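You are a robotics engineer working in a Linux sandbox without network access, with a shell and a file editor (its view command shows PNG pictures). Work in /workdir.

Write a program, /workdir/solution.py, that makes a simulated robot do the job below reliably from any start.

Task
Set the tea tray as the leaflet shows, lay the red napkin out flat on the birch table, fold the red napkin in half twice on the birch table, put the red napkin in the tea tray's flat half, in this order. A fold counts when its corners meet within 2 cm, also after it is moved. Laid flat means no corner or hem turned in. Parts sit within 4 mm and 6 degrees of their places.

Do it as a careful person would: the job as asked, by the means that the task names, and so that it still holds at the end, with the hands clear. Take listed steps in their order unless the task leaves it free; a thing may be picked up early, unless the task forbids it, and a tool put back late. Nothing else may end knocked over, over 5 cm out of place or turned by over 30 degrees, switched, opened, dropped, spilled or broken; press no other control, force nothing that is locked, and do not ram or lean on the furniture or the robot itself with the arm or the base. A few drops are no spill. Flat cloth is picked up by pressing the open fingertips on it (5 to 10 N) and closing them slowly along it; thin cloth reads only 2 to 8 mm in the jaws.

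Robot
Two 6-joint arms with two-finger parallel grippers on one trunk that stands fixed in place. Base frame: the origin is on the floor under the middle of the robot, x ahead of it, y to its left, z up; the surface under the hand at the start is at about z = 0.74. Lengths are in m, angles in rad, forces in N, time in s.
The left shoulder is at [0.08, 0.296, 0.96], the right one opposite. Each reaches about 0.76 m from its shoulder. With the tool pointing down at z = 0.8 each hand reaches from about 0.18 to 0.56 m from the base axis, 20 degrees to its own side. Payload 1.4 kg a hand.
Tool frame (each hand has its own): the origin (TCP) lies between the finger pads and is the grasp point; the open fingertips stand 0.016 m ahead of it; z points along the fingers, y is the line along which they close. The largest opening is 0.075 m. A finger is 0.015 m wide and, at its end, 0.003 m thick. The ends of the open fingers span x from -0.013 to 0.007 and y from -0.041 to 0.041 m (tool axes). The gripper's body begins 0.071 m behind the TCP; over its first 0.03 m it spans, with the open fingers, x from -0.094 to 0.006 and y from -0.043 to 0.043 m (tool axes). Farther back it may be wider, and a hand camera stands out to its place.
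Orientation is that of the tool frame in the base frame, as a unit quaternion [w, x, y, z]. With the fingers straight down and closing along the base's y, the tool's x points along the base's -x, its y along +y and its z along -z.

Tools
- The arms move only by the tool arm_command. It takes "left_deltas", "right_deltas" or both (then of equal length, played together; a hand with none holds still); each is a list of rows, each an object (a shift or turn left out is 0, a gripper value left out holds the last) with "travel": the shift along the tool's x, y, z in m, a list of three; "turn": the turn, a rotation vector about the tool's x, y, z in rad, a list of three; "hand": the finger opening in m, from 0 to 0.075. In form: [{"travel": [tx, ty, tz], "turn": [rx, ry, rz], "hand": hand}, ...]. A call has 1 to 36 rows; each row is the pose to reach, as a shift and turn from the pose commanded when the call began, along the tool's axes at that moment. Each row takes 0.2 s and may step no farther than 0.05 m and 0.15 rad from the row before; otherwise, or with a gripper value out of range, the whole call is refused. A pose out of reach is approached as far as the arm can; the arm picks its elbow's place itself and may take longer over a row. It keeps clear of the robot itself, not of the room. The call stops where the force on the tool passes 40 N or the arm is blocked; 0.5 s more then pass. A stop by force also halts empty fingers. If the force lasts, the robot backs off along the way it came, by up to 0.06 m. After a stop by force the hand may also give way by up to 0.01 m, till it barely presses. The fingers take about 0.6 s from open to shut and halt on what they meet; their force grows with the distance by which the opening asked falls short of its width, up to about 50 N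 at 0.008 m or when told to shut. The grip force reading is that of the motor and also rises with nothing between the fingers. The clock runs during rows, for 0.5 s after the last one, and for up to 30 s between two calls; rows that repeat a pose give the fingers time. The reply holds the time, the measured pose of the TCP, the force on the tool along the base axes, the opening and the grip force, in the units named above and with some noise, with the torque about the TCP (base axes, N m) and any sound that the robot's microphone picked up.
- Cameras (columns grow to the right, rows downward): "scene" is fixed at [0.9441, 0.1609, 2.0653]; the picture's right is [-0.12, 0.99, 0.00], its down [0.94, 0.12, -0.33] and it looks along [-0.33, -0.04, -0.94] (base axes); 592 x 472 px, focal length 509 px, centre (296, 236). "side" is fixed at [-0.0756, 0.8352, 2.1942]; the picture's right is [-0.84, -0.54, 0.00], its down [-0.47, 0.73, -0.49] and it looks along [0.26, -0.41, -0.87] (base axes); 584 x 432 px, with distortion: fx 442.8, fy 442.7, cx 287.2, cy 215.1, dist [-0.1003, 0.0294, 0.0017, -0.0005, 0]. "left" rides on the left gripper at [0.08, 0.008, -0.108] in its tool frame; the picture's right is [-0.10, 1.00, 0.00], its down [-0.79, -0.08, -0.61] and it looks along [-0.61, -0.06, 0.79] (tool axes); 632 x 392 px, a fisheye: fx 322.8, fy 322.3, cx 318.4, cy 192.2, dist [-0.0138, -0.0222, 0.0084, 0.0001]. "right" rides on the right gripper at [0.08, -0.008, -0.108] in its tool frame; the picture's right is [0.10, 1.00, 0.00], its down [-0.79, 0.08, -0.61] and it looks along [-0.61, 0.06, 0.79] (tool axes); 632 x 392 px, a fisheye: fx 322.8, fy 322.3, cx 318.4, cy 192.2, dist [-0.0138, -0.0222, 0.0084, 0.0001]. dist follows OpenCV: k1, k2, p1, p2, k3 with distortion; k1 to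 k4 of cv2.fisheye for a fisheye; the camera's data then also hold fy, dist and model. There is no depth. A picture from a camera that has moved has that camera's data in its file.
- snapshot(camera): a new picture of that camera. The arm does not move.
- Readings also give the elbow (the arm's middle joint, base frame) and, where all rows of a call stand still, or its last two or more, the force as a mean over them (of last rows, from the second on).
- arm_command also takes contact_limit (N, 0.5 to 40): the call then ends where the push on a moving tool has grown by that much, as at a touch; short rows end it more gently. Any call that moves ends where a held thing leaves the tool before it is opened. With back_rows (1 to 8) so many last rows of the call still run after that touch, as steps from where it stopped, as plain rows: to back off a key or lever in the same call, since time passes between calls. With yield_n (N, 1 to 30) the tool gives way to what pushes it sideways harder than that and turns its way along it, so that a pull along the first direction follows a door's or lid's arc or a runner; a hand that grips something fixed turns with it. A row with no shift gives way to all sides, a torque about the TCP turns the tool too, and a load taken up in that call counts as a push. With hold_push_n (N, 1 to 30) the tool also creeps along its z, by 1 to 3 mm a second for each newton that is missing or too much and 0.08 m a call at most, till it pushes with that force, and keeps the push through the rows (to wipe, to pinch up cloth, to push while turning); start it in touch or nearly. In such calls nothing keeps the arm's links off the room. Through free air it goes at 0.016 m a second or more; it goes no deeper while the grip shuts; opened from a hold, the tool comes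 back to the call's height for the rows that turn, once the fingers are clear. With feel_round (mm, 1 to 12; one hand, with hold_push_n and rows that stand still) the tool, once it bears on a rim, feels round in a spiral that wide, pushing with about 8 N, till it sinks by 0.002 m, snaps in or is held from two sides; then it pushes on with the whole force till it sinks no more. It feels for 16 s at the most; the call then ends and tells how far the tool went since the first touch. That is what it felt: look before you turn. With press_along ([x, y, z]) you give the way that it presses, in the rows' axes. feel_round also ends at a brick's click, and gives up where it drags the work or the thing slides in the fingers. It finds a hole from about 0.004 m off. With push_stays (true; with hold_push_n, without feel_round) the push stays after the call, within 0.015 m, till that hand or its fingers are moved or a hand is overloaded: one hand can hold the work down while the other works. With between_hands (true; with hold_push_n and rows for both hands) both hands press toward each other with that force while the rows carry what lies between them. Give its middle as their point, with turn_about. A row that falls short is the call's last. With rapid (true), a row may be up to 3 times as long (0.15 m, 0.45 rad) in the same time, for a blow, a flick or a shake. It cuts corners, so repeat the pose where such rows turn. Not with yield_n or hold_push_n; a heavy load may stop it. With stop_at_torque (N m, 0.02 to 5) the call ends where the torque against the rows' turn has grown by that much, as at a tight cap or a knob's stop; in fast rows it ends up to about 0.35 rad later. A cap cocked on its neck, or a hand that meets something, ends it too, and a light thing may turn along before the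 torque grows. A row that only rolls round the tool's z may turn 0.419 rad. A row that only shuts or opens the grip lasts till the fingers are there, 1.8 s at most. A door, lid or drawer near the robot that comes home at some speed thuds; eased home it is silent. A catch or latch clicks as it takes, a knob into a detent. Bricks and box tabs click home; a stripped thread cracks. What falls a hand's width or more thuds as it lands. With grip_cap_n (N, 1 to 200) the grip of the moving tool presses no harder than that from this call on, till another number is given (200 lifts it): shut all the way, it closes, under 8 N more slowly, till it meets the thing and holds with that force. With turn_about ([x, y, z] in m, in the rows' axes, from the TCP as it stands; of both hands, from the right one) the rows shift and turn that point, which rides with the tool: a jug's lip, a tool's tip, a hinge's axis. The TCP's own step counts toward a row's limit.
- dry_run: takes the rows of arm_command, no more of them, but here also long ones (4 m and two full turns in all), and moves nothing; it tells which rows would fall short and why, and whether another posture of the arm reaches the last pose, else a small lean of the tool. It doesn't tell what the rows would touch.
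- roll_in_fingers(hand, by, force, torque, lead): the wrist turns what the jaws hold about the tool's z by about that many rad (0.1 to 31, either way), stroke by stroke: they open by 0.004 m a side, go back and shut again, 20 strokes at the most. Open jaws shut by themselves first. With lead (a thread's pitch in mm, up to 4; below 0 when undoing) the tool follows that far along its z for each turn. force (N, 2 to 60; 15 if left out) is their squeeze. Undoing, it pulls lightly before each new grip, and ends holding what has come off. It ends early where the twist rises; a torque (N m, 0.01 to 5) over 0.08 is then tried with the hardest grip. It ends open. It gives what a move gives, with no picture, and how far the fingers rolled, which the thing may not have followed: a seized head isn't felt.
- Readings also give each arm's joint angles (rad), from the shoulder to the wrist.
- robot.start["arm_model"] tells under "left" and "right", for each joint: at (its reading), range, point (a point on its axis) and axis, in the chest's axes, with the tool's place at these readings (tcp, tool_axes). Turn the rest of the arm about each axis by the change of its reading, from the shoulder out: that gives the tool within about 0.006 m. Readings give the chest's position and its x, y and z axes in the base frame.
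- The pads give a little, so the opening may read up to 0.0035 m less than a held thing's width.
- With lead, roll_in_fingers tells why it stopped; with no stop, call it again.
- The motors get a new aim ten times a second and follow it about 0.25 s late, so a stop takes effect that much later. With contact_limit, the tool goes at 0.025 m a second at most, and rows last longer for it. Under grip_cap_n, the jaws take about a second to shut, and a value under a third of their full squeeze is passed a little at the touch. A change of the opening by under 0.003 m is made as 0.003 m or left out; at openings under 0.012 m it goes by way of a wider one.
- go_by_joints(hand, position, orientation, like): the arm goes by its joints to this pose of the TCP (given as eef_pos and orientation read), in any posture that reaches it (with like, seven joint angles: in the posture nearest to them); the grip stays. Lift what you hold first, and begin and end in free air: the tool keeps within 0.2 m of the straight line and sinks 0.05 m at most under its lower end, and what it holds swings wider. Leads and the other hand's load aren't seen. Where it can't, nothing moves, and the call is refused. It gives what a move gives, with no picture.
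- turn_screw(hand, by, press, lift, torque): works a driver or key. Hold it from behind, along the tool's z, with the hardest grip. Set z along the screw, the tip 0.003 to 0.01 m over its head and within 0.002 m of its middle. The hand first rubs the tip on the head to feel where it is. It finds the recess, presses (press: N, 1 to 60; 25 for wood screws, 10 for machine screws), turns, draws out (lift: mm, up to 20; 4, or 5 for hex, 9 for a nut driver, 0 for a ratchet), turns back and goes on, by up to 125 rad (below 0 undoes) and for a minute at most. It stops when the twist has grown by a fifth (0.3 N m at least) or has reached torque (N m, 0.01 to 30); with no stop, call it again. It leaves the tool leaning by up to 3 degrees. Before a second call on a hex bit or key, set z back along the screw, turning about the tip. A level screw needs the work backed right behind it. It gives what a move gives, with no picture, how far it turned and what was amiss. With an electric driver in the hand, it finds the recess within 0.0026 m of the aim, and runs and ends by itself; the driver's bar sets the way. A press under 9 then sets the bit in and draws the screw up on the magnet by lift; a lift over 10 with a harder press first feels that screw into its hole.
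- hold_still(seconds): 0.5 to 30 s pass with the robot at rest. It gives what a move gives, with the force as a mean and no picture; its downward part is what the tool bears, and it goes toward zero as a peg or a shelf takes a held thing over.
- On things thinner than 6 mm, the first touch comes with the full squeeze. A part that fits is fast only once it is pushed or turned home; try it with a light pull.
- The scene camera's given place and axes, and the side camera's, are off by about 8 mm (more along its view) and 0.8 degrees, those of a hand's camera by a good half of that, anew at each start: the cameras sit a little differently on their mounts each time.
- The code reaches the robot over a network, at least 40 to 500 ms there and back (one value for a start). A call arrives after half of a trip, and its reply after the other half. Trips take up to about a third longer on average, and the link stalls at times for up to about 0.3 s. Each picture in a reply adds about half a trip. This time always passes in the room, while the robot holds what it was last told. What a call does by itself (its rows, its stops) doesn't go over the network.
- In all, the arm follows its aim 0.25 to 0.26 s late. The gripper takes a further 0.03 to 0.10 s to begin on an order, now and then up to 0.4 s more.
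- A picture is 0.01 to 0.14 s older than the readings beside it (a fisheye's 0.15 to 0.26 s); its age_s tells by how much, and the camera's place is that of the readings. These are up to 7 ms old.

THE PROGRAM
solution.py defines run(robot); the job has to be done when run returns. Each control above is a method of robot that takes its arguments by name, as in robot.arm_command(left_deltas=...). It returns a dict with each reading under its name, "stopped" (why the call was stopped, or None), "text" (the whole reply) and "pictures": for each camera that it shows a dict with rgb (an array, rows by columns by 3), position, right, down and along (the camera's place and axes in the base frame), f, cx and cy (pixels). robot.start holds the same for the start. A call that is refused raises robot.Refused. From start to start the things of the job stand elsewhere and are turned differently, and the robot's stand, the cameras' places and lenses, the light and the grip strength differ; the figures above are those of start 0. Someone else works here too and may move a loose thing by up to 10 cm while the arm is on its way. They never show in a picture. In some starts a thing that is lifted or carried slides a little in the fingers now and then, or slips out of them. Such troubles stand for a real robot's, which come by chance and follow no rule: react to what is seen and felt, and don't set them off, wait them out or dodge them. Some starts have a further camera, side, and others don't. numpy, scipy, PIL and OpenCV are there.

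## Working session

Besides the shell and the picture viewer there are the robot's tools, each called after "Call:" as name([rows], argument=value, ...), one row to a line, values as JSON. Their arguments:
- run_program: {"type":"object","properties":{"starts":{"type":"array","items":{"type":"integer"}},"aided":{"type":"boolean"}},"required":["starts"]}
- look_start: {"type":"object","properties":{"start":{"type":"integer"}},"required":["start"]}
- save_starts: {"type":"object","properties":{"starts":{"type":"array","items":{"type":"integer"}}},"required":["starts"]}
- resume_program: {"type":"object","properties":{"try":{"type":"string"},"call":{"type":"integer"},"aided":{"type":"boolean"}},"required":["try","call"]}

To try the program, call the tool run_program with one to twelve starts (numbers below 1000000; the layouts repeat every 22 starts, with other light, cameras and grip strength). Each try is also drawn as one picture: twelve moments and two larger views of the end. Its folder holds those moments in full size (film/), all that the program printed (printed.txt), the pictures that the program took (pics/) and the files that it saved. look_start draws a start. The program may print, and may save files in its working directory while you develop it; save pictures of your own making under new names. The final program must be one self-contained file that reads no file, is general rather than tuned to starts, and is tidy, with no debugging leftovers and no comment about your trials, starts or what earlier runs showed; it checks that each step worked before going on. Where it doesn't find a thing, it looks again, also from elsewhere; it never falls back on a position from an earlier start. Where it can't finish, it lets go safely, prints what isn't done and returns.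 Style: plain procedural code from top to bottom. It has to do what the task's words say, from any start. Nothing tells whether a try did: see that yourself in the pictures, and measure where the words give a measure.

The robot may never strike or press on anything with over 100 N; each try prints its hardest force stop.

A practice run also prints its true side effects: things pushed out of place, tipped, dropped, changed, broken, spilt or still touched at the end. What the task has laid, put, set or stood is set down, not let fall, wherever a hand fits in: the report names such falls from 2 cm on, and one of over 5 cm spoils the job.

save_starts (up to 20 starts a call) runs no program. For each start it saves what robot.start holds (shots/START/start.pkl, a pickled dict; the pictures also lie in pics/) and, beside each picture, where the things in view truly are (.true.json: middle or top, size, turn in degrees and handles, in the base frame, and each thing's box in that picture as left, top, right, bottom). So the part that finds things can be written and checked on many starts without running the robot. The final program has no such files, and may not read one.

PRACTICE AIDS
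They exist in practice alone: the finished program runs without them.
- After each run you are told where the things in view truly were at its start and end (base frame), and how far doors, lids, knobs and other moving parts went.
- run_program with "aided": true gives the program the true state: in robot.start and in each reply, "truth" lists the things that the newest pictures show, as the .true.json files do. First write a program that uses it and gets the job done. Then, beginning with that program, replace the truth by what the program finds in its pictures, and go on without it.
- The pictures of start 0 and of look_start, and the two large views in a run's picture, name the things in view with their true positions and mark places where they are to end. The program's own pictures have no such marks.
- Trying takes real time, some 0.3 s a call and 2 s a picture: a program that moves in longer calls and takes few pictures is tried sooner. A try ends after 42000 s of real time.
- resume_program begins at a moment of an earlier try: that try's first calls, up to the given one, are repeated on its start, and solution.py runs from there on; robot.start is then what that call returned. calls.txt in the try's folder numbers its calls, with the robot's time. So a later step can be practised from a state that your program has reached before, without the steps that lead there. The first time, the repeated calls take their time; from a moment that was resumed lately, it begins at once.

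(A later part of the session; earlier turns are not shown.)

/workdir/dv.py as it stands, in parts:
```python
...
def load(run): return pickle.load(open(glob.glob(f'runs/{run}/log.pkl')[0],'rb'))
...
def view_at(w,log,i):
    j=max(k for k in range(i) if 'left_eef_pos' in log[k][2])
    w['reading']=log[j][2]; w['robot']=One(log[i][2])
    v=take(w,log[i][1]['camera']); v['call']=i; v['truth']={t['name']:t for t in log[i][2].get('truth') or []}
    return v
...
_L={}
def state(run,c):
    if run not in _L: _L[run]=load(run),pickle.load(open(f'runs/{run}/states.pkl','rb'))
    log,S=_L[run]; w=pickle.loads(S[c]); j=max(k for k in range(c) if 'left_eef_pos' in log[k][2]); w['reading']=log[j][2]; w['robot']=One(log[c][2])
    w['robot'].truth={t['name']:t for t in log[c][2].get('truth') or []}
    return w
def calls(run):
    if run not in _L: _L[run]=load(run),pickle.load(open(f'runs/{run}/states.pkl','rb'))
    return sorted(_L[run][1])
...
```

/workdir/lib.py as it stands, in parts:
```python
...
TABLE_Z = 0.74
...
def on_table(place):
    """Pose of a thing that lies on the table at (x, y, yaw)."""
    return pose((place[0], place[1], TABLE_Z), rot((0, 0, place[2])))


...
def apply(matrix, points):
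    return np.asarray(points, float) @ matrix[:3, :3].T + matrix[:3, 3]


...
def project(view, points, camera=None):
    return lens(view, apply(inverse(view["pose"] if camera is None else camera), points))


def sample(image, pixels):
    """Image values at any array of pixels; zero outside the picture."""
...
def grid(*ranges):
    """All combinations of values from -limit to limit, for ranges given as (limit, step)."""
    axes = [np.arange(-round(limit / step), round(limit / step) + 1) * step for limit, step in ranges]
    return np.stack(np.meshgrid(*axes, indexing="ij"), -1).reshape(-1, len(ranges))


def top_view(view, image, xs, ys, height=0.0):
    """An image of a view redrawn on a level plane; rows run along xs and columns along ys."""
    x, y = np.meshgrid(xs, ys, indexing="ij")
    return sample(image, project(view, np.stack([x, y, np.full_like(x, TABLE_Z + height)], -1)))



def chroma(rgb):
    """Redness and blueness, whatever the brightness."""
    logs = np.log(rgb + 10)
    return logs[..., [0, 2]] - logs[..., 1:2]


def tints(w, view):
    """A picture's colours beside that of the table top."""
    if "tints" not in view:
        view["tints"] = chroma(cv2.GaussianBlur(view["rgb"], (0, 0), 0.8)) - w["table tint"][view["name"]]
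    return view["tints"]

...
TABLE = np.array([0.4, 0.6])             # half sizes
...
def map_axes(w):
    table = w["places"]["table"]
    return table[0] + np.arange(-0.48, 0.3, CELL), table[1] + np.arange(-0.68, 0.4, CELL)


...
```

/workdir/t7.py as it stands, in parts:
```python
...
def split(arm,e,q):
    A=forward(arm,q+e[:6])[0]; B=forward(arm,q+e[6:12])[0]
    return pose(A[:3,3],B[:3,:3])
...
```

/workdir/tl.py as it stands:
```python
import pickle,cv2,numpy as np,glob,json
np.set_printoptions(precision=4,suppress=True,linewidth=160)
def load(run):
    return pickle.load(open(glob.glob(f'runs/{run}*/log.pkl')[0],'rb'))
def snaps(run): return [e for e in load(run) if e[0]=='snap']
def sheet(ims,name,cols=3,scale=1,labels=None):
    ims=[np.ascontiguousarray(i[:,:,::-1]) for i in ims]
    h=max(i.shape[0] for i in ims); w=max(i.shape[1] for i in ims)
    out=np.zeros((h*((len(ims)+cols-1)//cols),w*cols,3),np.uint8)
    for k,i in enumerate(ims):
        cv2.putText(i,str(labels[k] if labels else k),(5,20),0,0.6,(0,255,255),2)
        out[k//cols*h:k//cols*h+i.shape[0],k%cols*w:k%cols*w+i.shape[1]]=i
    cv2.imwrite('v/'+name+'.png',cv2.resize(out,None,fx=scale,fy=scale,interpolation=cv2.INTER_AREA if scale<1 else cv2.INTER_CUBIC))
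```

View /workdir/v/a.png

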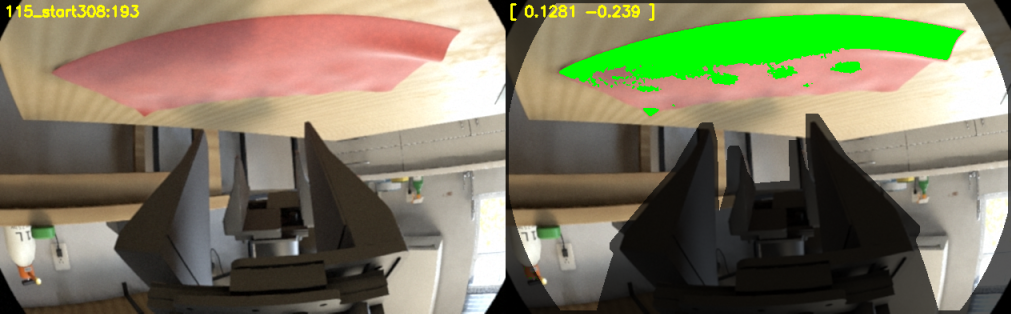

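```bash
cd /workdir && cat > t92.py <<'E'
# t92.py RUNS: old vs new red rule on logged pictures
from dv import *
import sys,dv
def rm(w,view,rule,level=.002):
    tint = top_view(view, tints(w, view), *map_axes(w), level)
    shows = top_view(view, view["free"], *map_axes(w), level) > 0.99
    (xs, ys), (x, y, z) = map_axes(w), view["pose"][:3, 3]
    shows &= np.hypot(xs[:, None] - x, ys - y) < 2.5 * (z - TABLE_Z)
    shows &= (np.abs(xs - w["places"]["table"][0]) < TABLE[0] + 0.02)[:, None] & (ys > w["places"]["table"][1] - TABLE[1] - 0.02)
    return shows*np.where(rule(tint[...,0],tint[...,1]),1,-1),tint
old=lambda r,b:(r>.27)&(b>-.08)
new=lambda r,b:old(r,b)|((r+b>.34)&(r>.12))
for d in sum([sorted(glob.glob(f'runs/{r}*')) for r in sys.argv[1].split(',')],[]):
    run=d[5:]; log=load(run); K=calls(run); out={}
    sn=[i for i,e in enumerate(log) if e[0]=='snapshot' and i>=K[0]]
    for c in sn[::5]:
        w=state(run,[k for k in K if k<=c][-1])
        if 'table tint' not in w: continue
        v=view_at(w,log,c); a,t=rm(w,v,old); b,_=rm(w,v,new)
        extra=(b>0)&(a<0); near=cv2.dilate(np.uint8(a>0),np.ones((5,5),np.uint8))>0
        o=out.setdefault(v['name'],[]); o.append((np.sum(a>0),np.sum(extra&near),np.sum(extra&~near),c,*(np.median(t[a>0],0) if (a>0).sum()>500 else (np.nan,np.nan))))
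    s=''
    for n,o in sorted(out.items()):
        o=np.array(o); s+=f" {n[0]}: r{np.nanmedian(o[:,4]):.2f} b{np.nanmedian(o[:,5]):.2f} near {np.median(o[:,1]):.0f} far {o[:,2].max():.0f}@{o[o[:,2].argmax(),3]:.0f} |"
    print(run[9:],s); dv._L.clear()
E
timeout 560 python t92.py 113,115 2>&1 | grep -v Warn
```

```text
  o=np.array(o); s+=f" {n[0]}: r{np.nanmedian(o[:,4]):.2f} b{np.nanmedian(o[:,5]):.2f} near {np.median(o[:,1]):.0f} far {o[:,2].max():.0f}@{o[o[:,2].argmax(),3]:.0f} |"
247  l: r0.49 b0.13 near 0 far 47@360 | r: r0.54 b0.14 near 174 far 73@605 | s: r0.67 b0.10 near 32 far 0@338 |
249  l: r0.54 b0.13 near 1 far 72@105 | s: r0.61 b0.11 near 34 far 0@139 |
251  l: r0.51 b0.15 near 2 far 334@658 | r: r0.62 b0.12 near 74 far 8@502 | s: r0.67 b0.11 near 2 far 0@461 |
253  l: rnan bnan near 0 far 7@407 | r: r0.64 b0.13 near 63 far 307@511 | s: r0.67 b0.10 near 1 far 0@481 |
257  l: r0.49 b0.16 near 0 far 105@520 | r: r0.51 b0.11 near 192 far 68@410 | s: r0.66 b0.11 near 2 far 0@345 |
259  l: r0.37 b0.17 near 0 far 418@551 | r: r0.62 b0.12 near 4 far 4@466 | s: r0.66 b0.11 near 15 far 0@425 |
260  l: r0.47 b0.13 near 0 far 306@453 | r: r0.61 b0.13 near 18 far 6@499 | s: r0.62 b0.12 near 28 far 73@431 |
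261  l: r0.55 b0.15 near 0 far 72@577 | r: r0.56 b0.14 near 50 far 28@638 | s: r0.67 b0.11 near 12 far 17@618 |
262  l: r0.58 b0.13 near 2 far 88@484 | r: r0.64 b0.11 near 140 far 10@534 | s: r0.67 b0.10 near 1 far 0@322 |
263  l: r0.46 b0.16 near 0 far 447@445 | r: r0.53 b0.14 near 79 far 272@676 | s: r0.67 b0.11 near 3 far 0@392 |
264  l: r0.57 b0.15 near 0 far 85@598 | r: r0.62 b0.13 near 21 far 269@738 | s: r0.67 b0.13 near 7 far 28@343 |
277  l: r0.55 b0.15 near 0 far 71@510 | r: r0.61 b0.13 near 2 far 8@544 | s: r0.66 b0.11 near 30 far 0@319 |
308  l: r0.47 b0.16 near 595 far 842@223 | r: r0.60 b0.11 near 169 far 63@670 | s: r0.64 b0.11 near 8 far 0@34 |
309  l: r0.66 b0.09 near 218 far 124@232 | r: r0.65 b-0.05 near 1945 far 2435@139 | s: r0.60 b0.09 near 9 far 0@34 |
310  l: r0.41 b0.16 near 327 far 335@174 | r: r0.59 b0.11 near 108 far 53@502 | s: r0.64 b0.10 near 4 far 0@34 |
311  l: r0.48 b0.16 near 331 far 232@447 | r: r0.65 b0.12 near 33 far 107@560 | s: r0.68 b0.10 near 0 far 0@34 |
312  l: r0.56 b0.13 near 526 far 1021@743 | r: r0.63 b0.12 near 75 far 252@463 | s: r0.65 b0.12 near 8 far 0@34 |
314  l: r0.51 b0.14 near 14 far 41@379 | r: r0.56 b0.13 near 160 far 307@122 | s: r0.68 b0.10 near 4 far 0@34 |
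316  l: r0.40 b0.16 near 391 far 717@172 | r: r0.64 b0.11 near 96 far 82@252 | s: r0.66 b0.11 near 30 far 0@34 |
318  l: r0.55 b0.14 near 148 far 370@750 | r: r0.61 b0.12 near 134 far 125@802 | s: r0.67 b0.10 near 0 far 1@631 |
321  l: r0.42 b0.16 near 193 far 192@434 | r: r0.61 b0.13 near 25 far 98@489 | s: r0.68 b0.10 near 7 far 7@823 |
322  l: r0.56 b0.13 near 82 far 1573@259 | r: r0.53 b0.13 near 53 far 233@213 | s: r0.67 b0.11 near 9 far 6@570 |
323  l: r0.47 b0.18 near 482 far 580@563 | r: r0.65 b0.13 near 36 far 200@320 | s: r0.66 b0.12 near 12 far 1@586 |
329  l: r0.41 b0.17 near 268 far 621@239 | r: r0.60 b0.12 near 58 far 191@808 | s: r0.67 b0.10 near 6 far 1@904 |
```

```bash
cd /workdir && sed -n 1,300p src/d_parts.py
```

```text
# ---------------------------------------------------------------- seeing the parts
# A part is a stack of drums (radius, foot, top) on its own z axis. "bore" is the radius of its opening; "grip" is
# the radius by which it is held and how low the fingertips may go; "step" is the colour step at its silhouette;
# "tint" is its colour beside the table's, with the leeway.

GREEN, TEAL = (-0.55, -0.12, 0.45, 0.24), (-0.8, 0.2, 0.55, 0.2)
BAMBOO, WHITE = (0.17, -0.18, 0.13, 0.17), (-0.1, 0.2, 0.11, 0.16)
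PARTS = {
    "mint tea tin": {"drums": [(0.0244, 0.0005, 0.06)], "grip": (0.0244, 0.028), "tint": GREEN},
    "sugar pot": {"drums": [(0.021, 0.0015, 0.044)], "bore": 0.018, "grip": (0.021, 0.02), "tint": WHITE},
    "sugar pot lid": {"drums": [(0.0165, 0.0015, 0.008), (0.0215, 0.008, 0.018)], "grip": (0.0215, 0.008),
                      "tint": BAMBOO, "on": "sugar pot", "sinks": 0.0075},
    "tea cup": {"drums": [(0.028, 0.002, 0.072)], "bore": 0.025, "grip": (0.028, 0.036), "tint": TEAL},
    "tea infuser": {"drums": [(0.0235, 0.0015, 0.042), (0.029, 0.042, 0.054)], "bore": 0.022, "grip": (0.029, 0.042),
                    "tint": WHITE, "on": "tea cup", "sinks": 0.043},
    "cup lid": {"drums": [(0.0212, 0.0015, 0.007), (0.029, 0.007, 0.0115), (0.009, 0.019, 0.03)], "grip": (0.009, 0.019),
                "tint": TEAL, "on": "tea infuser", "sinks": 0.007},
}
PLAINEST_FIRST = ("mint tea tin", "tea cup", "cup lid", "sugar pot lid", "tea infuser", "sugar pot")


def height(name):
    return PARTS[name]["drums"][-1][2]


def widest(name):
    """Radius and top of a part's widest drum."""
    radius, _, top = max(PARTS[name]["drums"])
    return radius, top


def part_outline(name, frame, eye):
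    """A part's rims and sides, for the part at pose `frame`; some of them lie behind the part itself."""
    part, edges = PARTS[name], []
    x, y, _ = apply(inverse(frame), eye)
    for radius, foot, top in part["drums"]:
        count = 16 if radius < 0.01 else 40
        edges += [ring(UP * top, radius, ANY, count), ring(UP * foot, radius, ANY, count)]
        for side in (-1, 1):
            angle = np.arctan2(y, x) + side * np.arccos(min(1.0, radius / (np.hypot(x, y) + 1e-9)))
            outward = np.array([np.cos(angle), np.sin(angle), 0])
            edges.append(edge(radius * outward + UP * (foot + 0.002), radius * outward + UP * (top - 0.002), outward,
                              ANY, int((top - foot) / 0.003) + 1))
    if "bore" in part:
        edges.append(ring(UP * height(name), part["bore"], BRIGHTER))
    return placed(frame, np.vstack(edges))


def drums_of(frames):
    return [(frame,) + drum for name, frame in frames.items() for drum in PARTS[name]["drums"]]


def insert_drums(tray):
    """The tray's insert, as far as it hides what stands in its recesses."""
    return [(on_table(tray) @ pose((x, y, 0)), radius + 0.003, 0, TRAY_INSERT) for x, y, radius in RECESSES.values()]


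def at_each(frames, points):
    """The same points of a thing, for each of many poses of it."""
    return points @ frames[:, :3, :3].swapaxes(1, 2) + frames[:, None, :3, 3]


def resting_poses(w, name, spots):
    """The poses in which a part can rest with its foot over these spots: upright, or leaning off the board."""
    board, foot = on_table(w["places"]["board"]), PARTS[name]["drums"][0][0] - 0.0015
    spots = np.c_[spots, np.full(len(spots), TABLE_Z)]
    local = apply(inverse(board), spots)[:, :2]
    beyond = np.abs(local) - BOARD
    inside = beyond.max(1) <= 0
    outward = np.where(inside[:, None], beyond == beyond.max(1, keepdims=True), np.maximum(beyond, 0))
    off = np.where(inside, beyond.max(1), np.linalg.norm(outward, axis=1))
    downhill = np.cross(UP, unit(outward * np.sign(local)) @ board[:3, :2].T)
    lean = np.arctan(BOARD_TOP / np.maximum(off + 0.95 * foot, 0.01))
    tray = apply(inverse(on_table(w["places"]["tray"])), spots)[:, :2]
    level = np.where(np.all(np.abs(tray) < TRAY, 1), np.where(tray[:, 1] > INSERT_EDGE, TRAY_INSERT, TRAY_FLOOR),
                     np.where(off < 0.003, BOARD_TOP, 0))
    frames = np.tile(np.eye(4), (2, len(spots), 1, 1))
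    frames[1, :, :3, :3] = Rotation.from_rotvec(downhill * lean[:, None]).as_matrix()
    frames[:, :, :3, 3] = spots + np.array([level, foot * np.sin(lean)])[:, :, None] * UP
    return frames[np.array([(off < 0.003) | (off > foot - 0.003), (off > -0.01) & (off < foot + 0.002)])]


def tint_share(w, view, name, frames):
    """For each pose of a part: how much of its picture has its colour, and how much of it shows."""
    radius, top = widest(name)
    foot = max(PARTS[name]["drums"])[1]
    body = np.vstack([0.75 * radius * spokes(6) + UP * z for z in (top, 0.5 * (foot + top), 0.8 * foot + 0.2 * top)])
    pixels = project(view, at_each(frames, body))
    tint, shows = PARTS[name]["tint"], sample(view["free"], pixels)
    gaps = (sample(tints(w, view), pixels) - tint[:2]) / tint[2:]
    return np.mean(shows / (1 + np.sum(gaps ** 2, -1) ** 3), 1), shows.mean(1)


def outline_scores(view, name, frames, drums):
    """For each pose of a part: how well its outline fits a picture."""
    eye, scores = view["pose"][:3, 3], np.zeros(len(frames))
    rays = frames[:, :3, 3] - eye
    groups = np.unique(np.round(np.c_[unit(rays) / 0.15, frames[:, :2, 2] / 0.1]), axis=0, return_inverse=True)[1].ravel()
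    maps = edge_maps(view, 3.5)
    for group in range(groups.max() + 1):
        members = np.flatnonzero(groups == group)
        middle = frames[members[len(members) // 2]]
        outline = part_outline(name, middle, eye)
        outline = outline[~hidden(outline[:, :3], eye, drums + drums_of({name: middle}))]
        normals = in_picture(view, view["pose"], outline)[1]
        ways = np.round(np.arctan2(normals[:, 1], normals[:, 0]) * 12 / np.pi).astype(int) % 12
        pixels = np.round(project(view, at_each(frames[members], apply(inverse(middle), outline[:, :3])))).astype(int)
        pixels = np.clip(pixels, 0, np.array(maps.shape[:0:-1]) - 1)
        scores[members] = maps[ways, pixels[..., 1], pixels[..., 0]].sum(1)
    return scores


def nudged(frame, x):
    return frame @ small_motion(np.r_[x, 0])


def other_drums(w, name):
    return drums_of({other: frame for other, frame in w["parts"].items() if other != name}) + insert_drums(w["places"]["tray"])


def fit_part(w, name, views, start, sigma):
    """Refine a part's pose; also tells how well it fits (0 to 1)."""
    drums = other_drums(w, name)

    def model_for(view):
        def model(x):
            frame = nudged(start, x)
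            return view["pose"], part_outline(name, frame, view["pose"][:3, 3]), drums + drums_of({name: frame})
        return view, range(5), model

    x, _, found = fit(np.zeros(5), np.array(sigma), [model_for(view) for view in views], (4, 3, 2, 2))
    return nudged(start, x), agreement(found)[0]


def best_pose(w, name, views, frames, sigma=None, expected=None):
    """The pose near one of `frames` in which a part best fits the pictures, and how well it does (0 to 1)."""
    share, shows = np.sum([tint_share(w, view, name, frames) for view in views], 0)
    share = share / np.maximum(shows, 0.4 * len(views))
    frames, share, best = frames[share > 0.25], share[share > 0.25], (0.0, None, 0.0)
    if not len(frames):
        return best[1:]
    views, drums = [view for view in views if view["name"] in HANDS], other_drums(w, name)
    scores = np.sqrt(np.minimum(share, 0.5)) * sum(outline_scores(view, name, frames, drums) for view in views)
    if expected is not None:
        ends = np.array([(0, 0, 0), UP * height(name)])
        scores *= 1 - np.minimum(np.linalg.norm(at_each(frames, ends) - apply(expected, ends), axis=2).max(1) * 25, 0.12)
    plainest = scores.max()
    while scores.max() > max(0.6 * plainest, 0):
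        start = frames[scores.argmax()]
        tilt = (3 if start[2, 2] < np.cos(4 * DEG) else 0.6) * DEG
        frame, fits = fit_part(w, name, views, start, sigma or (0.003, 0.003, 0.0015, tilt, tilt))
        best = max(best, (fits * scores.max(), frame, fits), key=lambda entry: entry[0])
        like = np.linalg.norm(frames[:, :3, 3] - start[:3, 3], axis=1) < 0.006
        scores[like & (frames[:, :3, 2] @ start[:3, 2] > np.cos(5 * DEG))] = 0
        plainest *= 1.08
    return best[1:]


def free_poses(w, name, spots):
    """The resting poses of a part over these spots that no other part is in the way of."""
    frames = resting_poses(w, name, spots)
    for other, frame in w["parts"].items():
        if other != name:
            gaps = np.linalg.norm(frames[:, :2, 3] - frame[:2, 3], axis=1)
            frames = frames[gaps > 0.8 * (widest(name)[0] + widest(other)[0])]
    return frames


def find_parts(w, views):
    """Find the parts that aren't set yet. Returns the names of those that weren't found."""
    spots = grid((0.22, 0.003), (0.45, 0.003), (0, 1)) + (-0.18, 0.15, 0)
    spots = apply(on_table(w["places"]["table"]), spots)[:, :2]
    w["parts"] = {name: w["parts"][name] for name in w["set"]}
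    for name in PLAINEST_FIRST:
        if name not in w["set"]:
            frame, share = best_pose(w, name, views, free_poses(w, name, spots))
            if share > 0.35:
                w["parts"][name] = frame
    return [name for name in PARTS if name not in w["parts"]]


def move_tray(w, place):
    """Note a new place of the tray, and of the parts that are set in it."""
    motion = on_table(place) @ inverse(on_table(w["places"]["tray"]))
    w["parts"].update({name: motion @ w["parts"][name] for name in w["set"]})
    w["places"]["tray"] = place


def fit_room(w, view, start, marks):
    """Fit to a picture a hand camera's own motion (6), the tray's (3) and that of the part set last (2).

    `marks` are further outlines that lie on the table.
    """
    hand, tray = view["name"], on_table(w["places"]["tray"])
    tip = inverse(w["mounts"][hand] @ small_motion(w["errors"][hand][15:]))

    def model_for(names):
        def model(x):
            camera, places = view["pose"] @ small_motion(x[:6]), dict(w["places"], tray=w["places"]["tray"] + x[6:9])
            frames = dict(w["parts"])
            frames.update({name: shifted(frames[name], np.r_[x[9:], 0]) for name in w["set"][-1:]})
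            frames.update({name: on_table(places["tray"]) @ inverse(tray) @ frames[name] for name in w["set"]})
            outlines = [part_outline(name, frames[name], camera[:3, 3]) for name in w["set"]] if "tray" in names else marks
            if hand in w["held"]:
                frames[w["held"][hand][0]] = camera @ tip @ w["held"][hand][1]
            drums = [(frame, radius + 0.002 * (name not in w["set"]), foot, top)
                     for name, frame in frames.items() for radius, foot, top in PARTS[name]["drums"]]
            drums += [drum for name, drum in zip(RECESSES, insert_drums(places["tray"])) if name in w["set"]]
            return camera, np.vstack([room_outline(places, camera, names)] + outlines), drums
        return view, range(11), model

    sigma = np.r_[[0.003] * 3, [0.008] * 3, 0.001, 0.001, 0.005, 0.0005, 0.0005]
    x, _, found = fit(np.r_[start[:3, 3], rotvec(start[:3, :3]), np.zeros(5)], sigma,
                      [model_for(["tray"]), model_for(["table", "board"])], (12, 9, 7, 5, 3, 2, 2), np.zeros(11))
    return x, found


def look(w, hand, *marks):
    """A picture of a hand's camera; the furniture in it corrects the hand's pose and the tray's place."""
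    remember(w)  #DBG
    view = take(w, hand)
    starts = [np.eye(4), inverse(view["pose"]) @ w["local"][hand] @ view["pose"]]
    x, found = max((fit_room(w, view, start, list(marks)) for start in starts), key=lambda result: agreement(result[1])[1])
    if found[0][0].sum() > 80 and agreement(found[:1])[0] < 0.4:
        place, share = search_tray(view, w["places"]["tray"])
        print("  tray moved?", place, w["places"]["tray"], share)  #DBG
        if share > 0.5:
            move_tray(w, place)
            x, found = fit_room(w, view, starts[0], list(marks))
    print("  look", len(w["robot"].log) - 1, np.round([agreement([one]) for one in found], 2).ravel(), np.round(x * 1000, 1))  #DBG
    if agreement(found)[0] > 0.35:
        w["local"][hand] = view["pose"] @ small_motion(x[:6]) @ inverse(view["pose"])
        move_tray(w, w["places"]["tray"] + x[6:9])
        w["parts"].update({name: shifted(w["parts"][name], np.r_[x[9:], 0]) for name in w["set"][-1:]})
    return dict(view, pose=w["local"][hand] @ view["pose"])


def search_tray(view, around):
    """Look for a tray that has been moved; also tells how well the place found fits."""
    place = search_furniture(view, "tray", around, ((0.11, 0.005), (0.11, 0.005), (20 * DEG, 2 * DEG)), 4.0)
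    place = search_furniture(view, "tray", place, ((0.006, 0.0015), (0.006, 0.0015), (2 * DEG, 0.5 * DEG)), 1.5)
    return fit_furniture(view, "tray", place)


def near_poses(frame, shifts):
    frames = np.tile(frame, (len(shifts), 1, 1))
    frames[:, :3, 3] += shifts
    return frames


def see_loose(w, view, name, within):
    """Find a loose part again near its last place. True if it is there."""
    shifts = grid((within, 0.0012), (within, 0.0012), (0, 1))
    frames = np.vstack([free_poses(w, name, w["parts"][name][:2, 3] + shifts[:, :2]), near_poses(w["parts"][name], shifts)])
    frame, share = best_pose(w, name, [view], frames, expected=w["parts"][name])
    if share > 0.35:
        w["parts"][name] = frame
        print("    loose", np.round(apply(frame, UP * height(name) / 2), 4), round(np.arccos(frame[2, 2]) / DEG, 1), round(share, 2), truth(w, name))  #DBG
    return share > 0.35


def see_held(w, view):
    """Find how the part in a hand sits between its fingers; the farther a pose is from the last, the better it has to fit."""
    hand = view["name"]
    name, held = w["held"][hand]
    tip = hand_pose(w, hand)
    if PARTS[name]["grip"][0] == widest(name)[0]:
        view = dict(view, free=free_area(w, view, fingers=False))
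    short = height(name) - PARTS[name]["grip"][1] < 0.02
    shifts = grid((0.009, 0.0012), (0.001, 0.001), (0.009, 0.0012)) @ tip[:3, :3].T
    turns = grid((6 * DEG * short, 6 * DEG), (21 * DEG, 1.5 * DEG), (0, 1))
    frames = np.vstack([near_poses(tip @ pose(UP * 0.01, rot(turn)) @ pose(UP * -0.01) @ held, shifts) for turn in turns])
    sigma = (0.002, 0.0007, 0.002, (2 if short else 0.5) * DEG, 3 * DEG)
    fits = [fit_part(w, name, [view], tip @ held, (0.0005, 0.0005, 0.0005, 0.2 * DEG, 0.4 * DEG)),
            fit_part(w, name, [view], tip @ held, (0.0015, 0.001, 0.0015, 2 * DEG, 2 * DEG)),
            best_pose(w, name, [view], frames, sigma, tip @ held)]
    shares = np.array([share for _, share in fits])
    w["parts"][name] = fits[np.argmax(np.maximum(shares, (0.25, 0, 0)) - (0, 0.1, 0.24))][0]
    w["held"][hand] = name, inverse(tip) @ w["parts"][name]
    print("    held", np.round(w["held"][hand][1][:3, 3] * 1000, 1), np.round(w["held"][hand][1][:2, 2] / DEG, 1), np.round(shares, 2))  #DBG


def goal_of(w, name):
    """Where a part belongs, and how deep it goes in."""
    if name in RECESSES:
        return on_table(w["places"]["tray"]) @ pose(RECESSES[name][:2] + (TRAY_FLOOR,)), TRAY_INSERT - TRAY_FLOOR
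    below, sinks = PARTS[name]["on"], PARTS[name]["sinks"]
    return pose(apply(w["parts"][below], UP * (height(below) - sinks))), sinks


def see_seated(w, view, name):
    """Find a part that was let go at its place. True if it sits there; if it is perched, its pose is noted."""
    goal, _ = goal_of(w, name)
    middle, tilts = pose(UP * height(name) / 2), grid((20 * DEG, 4 * DEG), (20 * DEG, 4 * DEG))
    shifts = grid((0.006, 0.0015), (0.006, 0.0015), (0.006, 0.002)) + 0.004 * UP
    frames = np.vstack([near_poses(nudged(goal @ middle, np.r_[0, 0, 0, tilt]) @ inverse(middle), shifts)
                        for tilt in tilts[np.linalg.norm(tilts, axis=1) < 21 * DEG]])
    frame, share = best_pose(w, name, [view], frames, expected=goal)
```

```bash
cd /workdir && sed -n 300,600p src/d_parts.py
```

```text
    frame, share = best_pose(w, name, [view], frames, expected=goal)
    if share < 0.3:
        del w["parts"][name]
        return False
    off = (frame @ middle - goal @ middle)[:3, 3]
    print("    seated?", np.round(off * 1000, 1), round(np.arccos(frame[2, 2]) / DEG, 1), round(share, 2), truth(w, name))  #DBG
    seated = np.linalg.norm(off[:2]) < 0.004 and off[2] < 0.0035 and frame[2, 2] > np.cos(6.5 * DEG)
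    w["parts"][name] = goal if seated else frame
    return seated


# ---------------------------------------------------------------- planning grasps

PLATE = (0.178, 0.8, 0.895)                # the robot's own plate: front, underside, top
TRAVEL_Z = 0.89


def hand_points(width):
    """Points on the fingers, the gripper's body, its camera and the wrist, in the tool frame."""
    camera = box_corners((0.074, 0.102), (-0.023, 0.023), (-0.104, -0.132))
    stalk = box_corners((0.0, 0.08), (-0.012, 0.012), (-0.11, -0.13))
    wrist = box_corners((-0.08, -0.005), (-0.035, 0.035), (-0.1, -0.2))
    shares = np.linspace(0, 0.5, 3)[:, None, None, None]
    points = np.vstack([(solid[:, None] * shares + solid[None] * (1 - shares)).reshape(-1, 3)
                        for solid in hand_solids(width) + [camera, stalk, wrist]])
    return np.unique(points.round(4), axis=0)


HAND_POINTS = np.vstack([box_corners((0.102,), (-0.023, 0.023), (-0.104, -0.132)), (0.05, 0, -0.12),
                         box_corners((-0.094, 0.008), (-0.05, 0.05), (-0.062, -0.1)),
                         box_corners((0,), (-0.035, 0.035), (0, -0.03))])


def clearance(w, points, but=()):
    """How far a set of points, or each of many sets, keeps from the table and from what stands on it."""
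    tray, board = (apply(inverse(on_table(w["places"][name])), points) for name in ("tray", "board"))
    gaps = [tray[..., 2],
            np.maximum(np.max(np.abs(board[..., :2]) - BOARD, -1), board[..., 2] - BOARD_TOP),
            np.maximum(np.max(np.abs(tray[..., :2]) - TRAY, -1), tray[..., 2] - TRAY_RIM)]
    for name, frame in w["parts"].items():
        if name not in but:
            x, y, z = np.moveaxis(apply(inverse(frame), points), -1, 0)
            gaps.append(np.maximum(np.hypot(x, y) - widest(name)[0], z - height(name)))
    return np.min(gaps, (0, -1))


def plate_clearance(points):
    x, _, z = np.moveaxis(points, -1, 0)
    return np.max([x - PLATE[0], PLATE[1] - z, z - PLATE[2]], 0).min(-1) - 0.005


def facing(frame, azimuth):
    """A round part's pose, turned about its own axis so that its x axis points toward `azimuth`."""
    side = unit(np.cross(frame[:3, 2], (np.cos(azimuth), np.sin(azimuth), 0)))
    return pose(frame[:3, 3], np.c_[np.cross(side, frame[:3, 2]), side, frame[:3, 2]])


def grip_of(name, lean):
    """The tool's pose in a part's frame when it holds the part at this lean."""
    axes = tool(0, lean)
    on_axis = np.array([0.0005 + 0.003 * np.clip(lean / (35 * DEG), -1, 1), 0, TIP - 0.004 * abs(np.sin(lean))])
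    lowest = max((x - on_axis[0]) * np.sin(lean) for x in (-0.006, 0.007)) + (TIP - on_axis[2]) * np.cos(lean)
    return pose(UP * (PARTS[name]["grip"][1] + lowest) - axes @ on_axis, axes)


def wide_for(name):
    return min(OPEN, 2 * PARTS[name]["grip"][0] + 0.02)


def rise_for(name):
    """How far the hand goes up from a part for its fingers to be well clear of it."""
    return height(name) - PARTS[name]["grip"][1] + 0.02


def best_azimuth(w, hand, name, frame, grip, rise, but):
    """The side from which to hold a part at `frame`, and a mark for it: below 0 it can't be done."""
    radial = np.arctan2(*(frame[:3, 3] - w["arms"][hand]["base"])[1::-1])
    points, best = hand_points(wide_for(name)), (-np.inf, 0.0)
    for turn in np.array([0, 15, -15, 30, -30, 45, -45, 60, -60, 75, -75, 90, -90]) * DEG:
        targets = [facing(frame, radial + turn) @ pose(UP * up) @ grip for up in (0, rise)]
        room = min(joint_room(w, hand, target) for target in targets)
        swept = np.vstack([apply(target, points) for target in targets])
        gap = min(clearance(w, swept, but), plate_clearance(swept))
        mark = min(1.0, room / 0.15, (gap - 0.002) / 0.009) - 0.12 * abs(turn)
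        best = max(best, (mark, radial + turn))
        if best[0] >= 1 - 0.12 * abs(turn):
            break
    return best


def stack_of(name):
    """A part and those that it comes to lie on."""
    return [name] + (stack_of(PARTS[name]["on"]) if "on" in PARTS[name] else [])


def plan_move(w, hand, name):
    """The lean and azimuth with which a part is best taken: so that it can be set in its place, if that can be."""
    plans, (goal, depth) = [], goal_of(w, name)
    for lean in np.arange(-40, 56, 5) * DEG:
        grip = grip_of(name, lean)
        taking, azimuth = best_azimuth(w, hand, name, w["parts"][name], grip, rise_for(name), [name])
        setting = best_azimuth(w, hand, name, goal, grip, depth + 0.02, stack_of(name))[0] if lean >= 0 else -1
        mark = taking + 0.5 * min(setting, 0.7) * (setting > 0.15) + 0.1 * setting * (setting > 0.7)
        plans.append((mark - 0.2 * abs(lean - 15 * DEG), lean, azimuth, taking, setting))
    print("  plan", name, np.round(max(plans)[3:], 2), np.round(np.array(max(plans)[1:3]) / DEG))  #DBG
    return max(plans)[1:3]


def low_route(w, hand, target):
    """Poses that carry the held part to the tool pose `target`: round or over the others, and no higher than needed."""
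    name, held = w["held"][hand]
    body = np.vstack([radius * spokes(12) + UP * z for radius, foot, top in PARTS[name]["drums"] for z in (foot, top)])
    points, here, routes = np.vstack([hand_points(opening(w, hand)), apply(held, body)]), aim(w, hand), []
    for *detour, early in grid((0.08, 0.08), (0.08, 0.08), (0, 1), (1, 1)):
        route = [pose(between(here, target, share)[:3, 3] + np.sin(share * np.pi) * np.array(detour),
                      between(here, target, share + early * share * (1 - share))[:3, :3]) for share in np.linspace(0, 1, 21)]
        levels = np.full(len(route), min(here[2, 3], target[2, 3]))
        for index, step in enumerate(route):
            while clearance(w, apply(step, points) + UP * (levels[index] - step[2, 3]), [name]) < 0.012:
                levels[index] += 0.006
        levels = np.max([np.pad(levels, 1)[first:first + len(route)] for first in range(3)], 0)
        levels = np.maximum(levels, np.linspace(here[2, 3], target[2, 3], len(route)))
        route = [shifted(step, UP * (level - step[2, 3])) for step, level in zip(route, levels)]
        room = min(min(joint_room(w, hand, step), 10 * plate_clearance(apply(step, points))) for step in route[2:-2:2])
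        cost = np.mean(levels) + 0.08 * np.linalg.norm(detour) + 0.002 * abs(early) + 2 * max(0, 0.05 - room)
        routes.append((cost, route + [target]))
    return min(routes, key=lambda entry: entry[0])[1]


# ---------------------------------------------------------------- setting the tray

def high_route(w, hand, target, level=TRAVEL_Z):
    """Poses that lead up over all that stands on the table, across by the joints, and down to a pose."""
    arm, corners = w["arms"][hand], [shifted(end, UP * max(0, level - end[2, 3])) for end in (aim(w, hand), target)]
    for index, corner in enumerate(corners):
        drawn_back = [corner @ pose((0, 0, -back)) for back in np.arange(0, 0.1, 0.01)]
        corners[index] = max(drawn_back, key=lambda end: min(0.05, joint_room(w, hand, end)))
    first, last = (np.clip(solve_joints(arm, as_read(w, hand, end)), *(arm["range"] + (0.08, -0.08)).T) for end in corners)
    across = [best_correction(w, hand, q) @ forward(arm, q)[0] for q in np.linspace(first, last, 7)]
    return [shifted(step, UP * max(0, level - 0.02 - step[2, 3])) for step in across] + [target]


def travel(w, hand, target, **options):
    """Go to a pose by the high route, and come to rest. True if the hand has got there."""
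    done = any(move(w, hand, *high_route(w, hand, target), **options) for _ in range(3))
    come_to_rest(w)
    return done


def holds(w, hand):
    return abs(opening(w, hand) + 0.001 - 2 * PARTS[w["held"][hand][0]]["grip"][0]) < 0.005


def let_go(w, hand):
    """Open the fingers and draw the hand up from the part that it held."""
    name, _ = w["held"].pop(hand)
    set_grip(w, hand, wide_for(name))
    move(w, hand, shifted(aim(w, hand), UP * rise_for(name)), speed=0.08)
    come_to_rest(w)


def pick(w, hand, name):
    """Take a loose part and lift it a little. True if it is in the hand."""
    def above(gap):
        return facing(w["parts"][name], azimuth) @ pose(UP * gap) @ grip_of(name, lean)

    lean, azimuth = plan_move(w, hand, name)
    if not (travel(w, hand, above(rise_for(name) + 0.015), grip=OPEN) and see_loose(w, look(w, hand), name, 0.02)):
        return False
    lean, azimuth = plan_move(w, hand, name)
    come_down(w, hand, above(rise_for(name) - 0.004), grip=wide_for(name))
    for gap in (0.009, 0):
        if not (see_loose(w, look(w, hand), name, 0.01) and sink_to(w, hand, above(gap), contact_limit=15)):
            move(w, hand, above(rise_for(name)), speed=0.08)
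            return False
    set_grip(w, hand, 0, grip_cap_n=30)
    w["held"][hand] = name, inverse(grip_of(name, lean))
    print("  gripped", opening(w, hand), truth(w, name))  #DBG
    if holds(w, hand):
        move(w, hand, shifted(hand_pose(w, hand), 0.02 * UP), speed=0.06)
        come_to_rest(w)
    if not holds(w, hand):
        let_go(w, hand)
        return False
    see_held(w, look(w, hand))
    return True


def put_aside(w, hand):
    """Stand the held part on a free spot of the drying board, from where it can be taken anew."""
    name, held = w["held"][hand]
    spots = apply(on_table(w["places"]["board"]), grid((0.01, 0.01), (BOARD[1] - 0.03, 0.02), (0, 1)) + UP * BOARD_TOP)
    choices = []
    for spot in spots:
        gap = clearance(w, spot + (widest(name)[0] + 0.015) * spokes(16) + 0.015 * UP, [name])
        if gap > 0:
            mark, azimuth = best_azimuth(w, hand, name, pose(spot), inverse(held), rise_for(name), [name])
            distance = np.linalg.norm(spot - w["parts"][name][:3, 3])
            choices.append((mark + 20 * gap - distance, facing(pose(spot), azimuth)))
    frame = max(choices, key=lambda choice: choice[0])[1]
    print("  aside", np.round(max(c[0] for c in choices), 2), np.round(frame[:3, 3], 3))  #DBG
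    move(w, hand, *low_route(w, hand, shifted(frame, 0.02 * UP) @ inverse(held)), speed=0.12)
    come_to_rest(w)
    see_held(w, look(w, hand))
    sink_to(w, hand, shifted(frame, 0.009 * UP) @ inverse(w["held"][hand][1]), contact_limit=10)
    move(w, hand, shifted(frame, -0.002 * UP) @ inverse(w["held"][hand][1]), speed=0.02, contact_limit=6)
    let_go(w, hand)
    w["parts"][name] = frame


def seat(w, hand, azimuth):
    """Line the held part up over its place and lower it in. True if it has gone all the way down."""
    name = w["held"][hand][0]

    def offset():
        see_held(w, look(w, hand))
        print("  over", np.round((w["parts"][name][:3, 3] - goal_of(w, name)[0][:3, 3]) * 1000, 1), round(np.arccos(w["parts"][name][2, 2]) / DEG, 1), truth(w, name))  #DBG
        return w["parts"][name][:3, 3] - goal_of(w, name)[0][:3, 3]

    off = offset()
    for gap, leeway in ((0.012, 0), (0.005, 0.001), (0.005, 0.001), (0.005, 0.0014), (0.005, 0.002)):
        goal, depth = goal_of(w, name)
        target = shifted(facing(goal, azimuth), UP * (depth + gap)) @ inverse(w["held"][hand][1])
        come_down(w, hand, target)
        if not holds(w, hand) or hand_pose(w, hand)[2, 3] > target[2, 3] + 0.007:
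            return False
        off = offset()
        if np.linalg.norm(off[:2]) < leeway:
            break
    for level in (depth - 0.006, -0.002)[int(depth < 0.015):]:
        move(w, hand, shifted(aim(w, hand), UP * (level - off[2])), speed=0.02, contact_limit=10)
        come_to_rest(w)
        off = offset()
        if not holds(w, hand) or off[2] > max(level, 0) + 0.0035:
            return False
    return True


def place(w, hand):
    """Set the held part in its place, or back on the board if it can't be done with this grip. True if it is set."""
    name, (goal, depth) = w["held"][hand][0], goal_of(w, w["held"][hand][0])
    for _ in range(3):
        held = w["held"][hand][1]
        mark, azimuth = best_azimuth(w, hand, name, goal, inverse(held), depth + 0.02, stack_of(name))
        if mark < 0.05 or abs(held[1, 2]) > np.sin(5 * DEG) or held[0, 2] > np.sin(12 * DEG):
            break
        move(w, hand, *low_route(w, hand, shifted(facing(goal, azimuth), UP * (depth + 0.026)) @ inverse(held)), speed=0.12)
        come_to_rest(w)
        if holds(w, hand) and seat(w, hand, azimuth):
            let_go(w, hand)
            return see_seated(w, look(w, hand), name)
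        if not holds(w, hand):
            break
        rise = max(0.035, goal[2, 3] + depth + 0.03 - w["parts"][name][2, 3])
        move(w, hand, shifted(aim(w, hand), UP * rise), speed=0.06)
    if holds(w, hand):
        put_aside(w, hand)
    else:
        let_go(w, hand)
        del w["parts"][name]
    return False


def survey(w):
    """Look over the board and the tray, and find the loose parts anew."""
    park(w, ["left"])
    views, targets = [take(w, w["fixed"][0])], calibration_poses(w)["left"]
    for target in targets[:3] + targets[4:6]:
        travel(w, "left", target)
        views.append(look(w, "left"))
    find_parts(w, views)


def set_tray(w, views):
    """Set the parts in the leaflet's order."""
    find_parts(w, views)
    for name in PARTS:
        for _ in range(6):
            print("==", name, w["reading"]["t"])  #DBG
            if name not in w["parts"]:
                survey(w)
            if name not in w["parts"]:
                continue
            if not pick(w, "left", name):
                del w["parts"][name]
            elif place(w, "left"):
                w["set"].append(name)
                print("  SET", truth(w, name))  #DBG
                break
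        else:
            raise RuntimeError("the " + name + " could not be set in its place")
```

```bash
cd /workdir && cat > t93.py <<'E'
# t93.py RUNS: table tint with and without saturated pixels
from dv import *
import sys,dv
for d in sum([sorted(glob.glob(f'runs/{r}*')) for r in sys.argv[1].split(',')],[]):
    run=d[5:]; log=load(run); K=calls(run); w=state(run,[k for k in K][1]); s=''
    if 'table tint' not in w: continue
    V=[view_at(w,log,i) for i,e in enumerate(log[:K[0]]) if e[0]=='snapshot']
    for n in ('left','right','scene'):
        spots = grid((0.36, 0.02), (0.56, 0.02), (0, 1)); spots = apply(on_table(w["places"]["table"]), spots[spots[:, 0] < 0])
        seen = [(v, project(v, spots)) for v in V if v['name']==n]
        c = np.vstack([sample(v["rgb"], p)[sample(v["free"], p) > 0.99] for v, p in seen]); ok=c.max(1)<246
        s+=f" {n[0]} sat {1-ok.mean():.2f} {np.round(np.median(chroma(c),0),2)} {np.round(np.median(chroma(c[ok]),0),2)}"
    print(run[9:],s); dv._L.clear()
E
timeout 560 python t93.py 113,114,115 2>&1 | grep -v Warn
```

```text
247  l sat 0.00 [ 0.16 -0.22] [ 0.16 -0.22] r sat 0.16 [ 0.16 -0.23] [ 0.17 -0.23] s sat 0.01 [ 0.15 -0.24] [ 0.15 -0.24]
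249  l sat 0.00 [ 0.17 -0.2 ] [ 0.17 -0.2 ] r sat 0.00 [ 0.14 -0.19] [ 0.14 -0.19] s sat 0.06 [ 0.12 -0.17] [ 0.12 -0.17]
251  l sat 0.00 [ 0.14 -0.23] [ 0.14 -0.23] r sat 0.00 [ 0.17 -0.24] [ 0.17 -0.24] s sat 0.00 [ 0.19 -0.25] [ 0.19 -0.25]
253  l sat 0.09 [ 0.13 -0.2 ] [ 0.14 -0.2 ] r sat 0.00 [ 0.13 -0.21] [ 0.13 -0.21] s sat 0.03 [ 0.08 -0.16] [ 0.09 -0.16]
257  l sat 0.00 [ 0.1  -0.18] [ 0.1  -0.18] r sat 0.00 [ 0.08 -0.15] [ 0.08 -0.15] s sat 0.00 [ 0.09 -0.18] [ 0.09 -0.18]
259  l sat 0.00 [ 0.11 -0.21] [ 0.11 -0.21] r sat 0.00 [ 0.09 -0.19] [ 0.09 -0.19] s sat 0.00 [ 0.09 -0.19] [ 0.09 -0.19]
260  l sat 0.02 [ 0.12 -0.17] [ 0.12 -0.17] r sat 0.00 [ 0.12 -0.16] [ 0.12 -0.16] s sat 0.02 [ 0.14 -0.17] [ 0.14 -0.17]
261  l sat 0.01 [ 0.13 -0.17] [ 0.13 -0.17] r sat 0.00 [ 0.15 -0.17] [ 0.15 -0.17] s sat 0.00 [ 0.14 -0.17] [ 0.14 -0.17]
262  l sat 0.01 [ 0.07 -0.15] [ 0.07 -0.15] r sat 0.00 [ 0.1  -0.16] [ 0.1  -0.16] s sat 0.00 [ 0.09 -0.16] [ 0.09 -0.16]
263  l sat 0.00 [ 0.14 -0.25] [ 0.14 -0.25] r sat 0.00 [ 0.12 -0.21] [ 0.12 -0.21] s sat 0.00 [ 0.13 -0.22] [ 0.13 -0.22]
264  l sat 0.00 [ 0.14 -0.24] [ 0.14 -0.24] r sat 0.00 [ 0.12 -0.23] [ 0.12 -0.23] s sat 0.00 [ 0.11 -0.22] [ 0.11 -0.22]
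277  l sat 0.03 [ 0.17 -0.24] [ 0.17 -0.24] r sat 0.00 [ 0.08 -0.2 ] [ 0.08 -0.2 ] s sat 0.01 [ 0.2  -0.26] [ 0.2  -0.27]
286  l sat 0.00 [ 0.13 -0.22] [ 0.13 -0.22] r sat 0.06 [ 0.11 -0.2 ] [ 0.11 -0.21] s sat 0.00 [ 0.1  -0.18] [ 0.1  -0.18]
287  l sat 0.00 [ 0.13 -0.2 ] [ 0.13 -0.2 ] r sat 0.00 [ 0.17 -0.21] [ 0.17 -0.21] s sat 0.00 [ 0.12 -0.19] [ 0.12 -0.19]
288  l sat 0.00 [ 0.19 -0.24] [ 0.19 -0.24] r sat 0.00 [ 0.2  -0.26] [ 0.2  -0.26] s sat 0.05 [ 0.19 -0.24] [ 0.19 -0.24]
289  l sat 0.06 [ 0.14 -0.22] [ 0.14 -0.22] r sat 0.08 [ 0.11 -0.2 ] [ 0.11 -0.21] s sat 0.07 [ 0.11 -0.19] [ 0.11 -0.19]
290  l sat 0.10 [ 0.19 -0.3 ] [ 0.19 -0.3 ] r sat 0.05 [ 0.18 -0.29] [ 0.18 -0.3 ] s sat 0.00 [ 0.15 -0.28] [ 0.15 -0.28]
291  l sat 0.06 [ 0.18 -0.24] [ 0.19 -0.26] r sat 0.00 [ 0.18 -0.22] [ 0.18 -0.22] s sat 0.00 [ 0.15 -0.17] [ 0.15 -0.17]
292  l sat 0.13 [ 0.13 -0.19] [ 0.13 -0.21] r sat 0.00 [ 0.1  -0.21] [ 0.1  -0.21] s sat 0.06 [ 0.12 -0.2 ] [ 0.12 -0.21]
294  l sat 0.21 [ 0.23 -0.26] [ 0.24 -0.27] r sat 0.02 [ 0.09 -0.17] [ 0.09 -0.17] s sat 0.04 [ 0.11 -0.19] [ 0.11 -0.19]
295  l sat 0.00 [ 0.17 -0.24] [ 0.17 -0.24] r sat 0.06 [ 0.17 -0.23] [ 0.17 -0.24] s sat 0.28 [ 0.17 -0.23] [ 0.18 -0.23]
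296  l sat 0.04 [ 0.16 -0.24] [ 0.16 -0.24] r sat 0.04 [ 0.08 -0.17] [ 0.08 -0.17] s sat 0.01 [ 0.17 -0.21] [ 0.17 -0.21]
298  l sat 0.19 [ 0.13 -0.22] [ 0.13 -0.23] r sat 0.00 [ 0.1  -0.19] [ 0.1  -0.19] s sat 0.00 [ 0.15 -0.2 ] [ 0.15 -0.2 ]
300  l sat 0.06 [ 0.18 -0.27] [ 0.18 -0.27] r sat 0.00 [ 0.16 -0.25] [ 0.16 -0.25] s sat 0.00 [ 0.17 -0.24] [ 0.17 -0.24]
308  l sat 0.06 [ 0.13 -0.24] [ 0.13 -0.24] r sat 0.19 [ 0.19 -0.28] [ 0.19 -0.28] s sat 0.01 [ 0.12 -0.24] [ 0.12 -0.24]
309  l sat 0.22 [ 0.14 -0.23] [ 0.15 -0.24] r sat 0.75 [ 0.   -0.02] [ 0.29 -0.2 ] s sat 0.00 [ 0.16 -0.23] [ 0.16 -0.23]
310  l sat 0.03 [ 0.15 -0.24] [ 0.15 -0.24] r sat 0.00 [ 0.15 -0.22] [ 0.15 -0.22] s sat 0.04 [ 0.14 -0.21] [ 0.14 -0.21]
311  l sat 0.00 [ 0.16 -0.25] [ 0.16 -0.25] r sat 0.00 [ 0.2  -0.25] [ 0.2  -0.25] s sat 0.00 [ 0.19 -0.22] [ 0.19 -0.22]
312  l sat 0.17 [ 0.08 -0.12] [ 0.09 -0.13] r sat 0.00 [ 0.14 -0.16] [ 0.14 -0.16] s sat 0.00 [ 0.08 -0.14] [ 0.08 -0.14]
314  l sat 0.06 [ 0.13 -0.22] [ 0.13 -0.22] r sat 0.00 [ 0.12 -0.22] [ 0.12 -0.22] s sat 0.00 [ 0.1  -0.21] [ 0.1  -0.21]
316  l sat 0.01 [ 0.12 -0.18] [ 0.12 -0.18] r sat 0.10 [ 0.13 -0.19] [ 0.13 -0.19] s sat 0.08 [ 0.11 -0.17] [ 0.11 -0.17]
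318  l sat 0.07 [ 0.16 -0.23] [ 0.16 -0.23] r sat 0.08 [ 0.14 -0.22] [ 0.14 -0.22] s sat 0.24 [ 0.28 -0.28] [ 0.29 -0.28]
321  l sat 0.00 [ 0.07 -0.18] [ 0.07 -0.18] r sat 0.00 [ 0.13 -0.22] [ 0.13 -0.22] s sat 0.00 [ 0.11 -0.21] [ 0.11 -0.21]
322  l sat 0.00 [ 0.13 -0.19] [ 0.13 -0.19] r sat 0.00 [ 0.09 -0.16] [ 0.09 -0.16] s sat 0.00 [ 0.1  -0.16] [ 0.1  -0.16]
323  l sat 0.01 [ 0.08 -0.2 ] [ 0.08 -0.2 ] r sat 0.00 [ 0.09 -0.2 ] [ 0.09 -0.2 ] s sat 0.00 [ 0.09 -0.2 ] [ 0.09 -0.2 ]
329  l sat 0.00 [ 0.15 -0.25] [ 0.15 -0.25] r sat 0.00 [ 0.09 -0.19] [ 0.09 -0.19] s sat 0.03 [ 0.15 -0.21] [ 0.15 -0.22]
```

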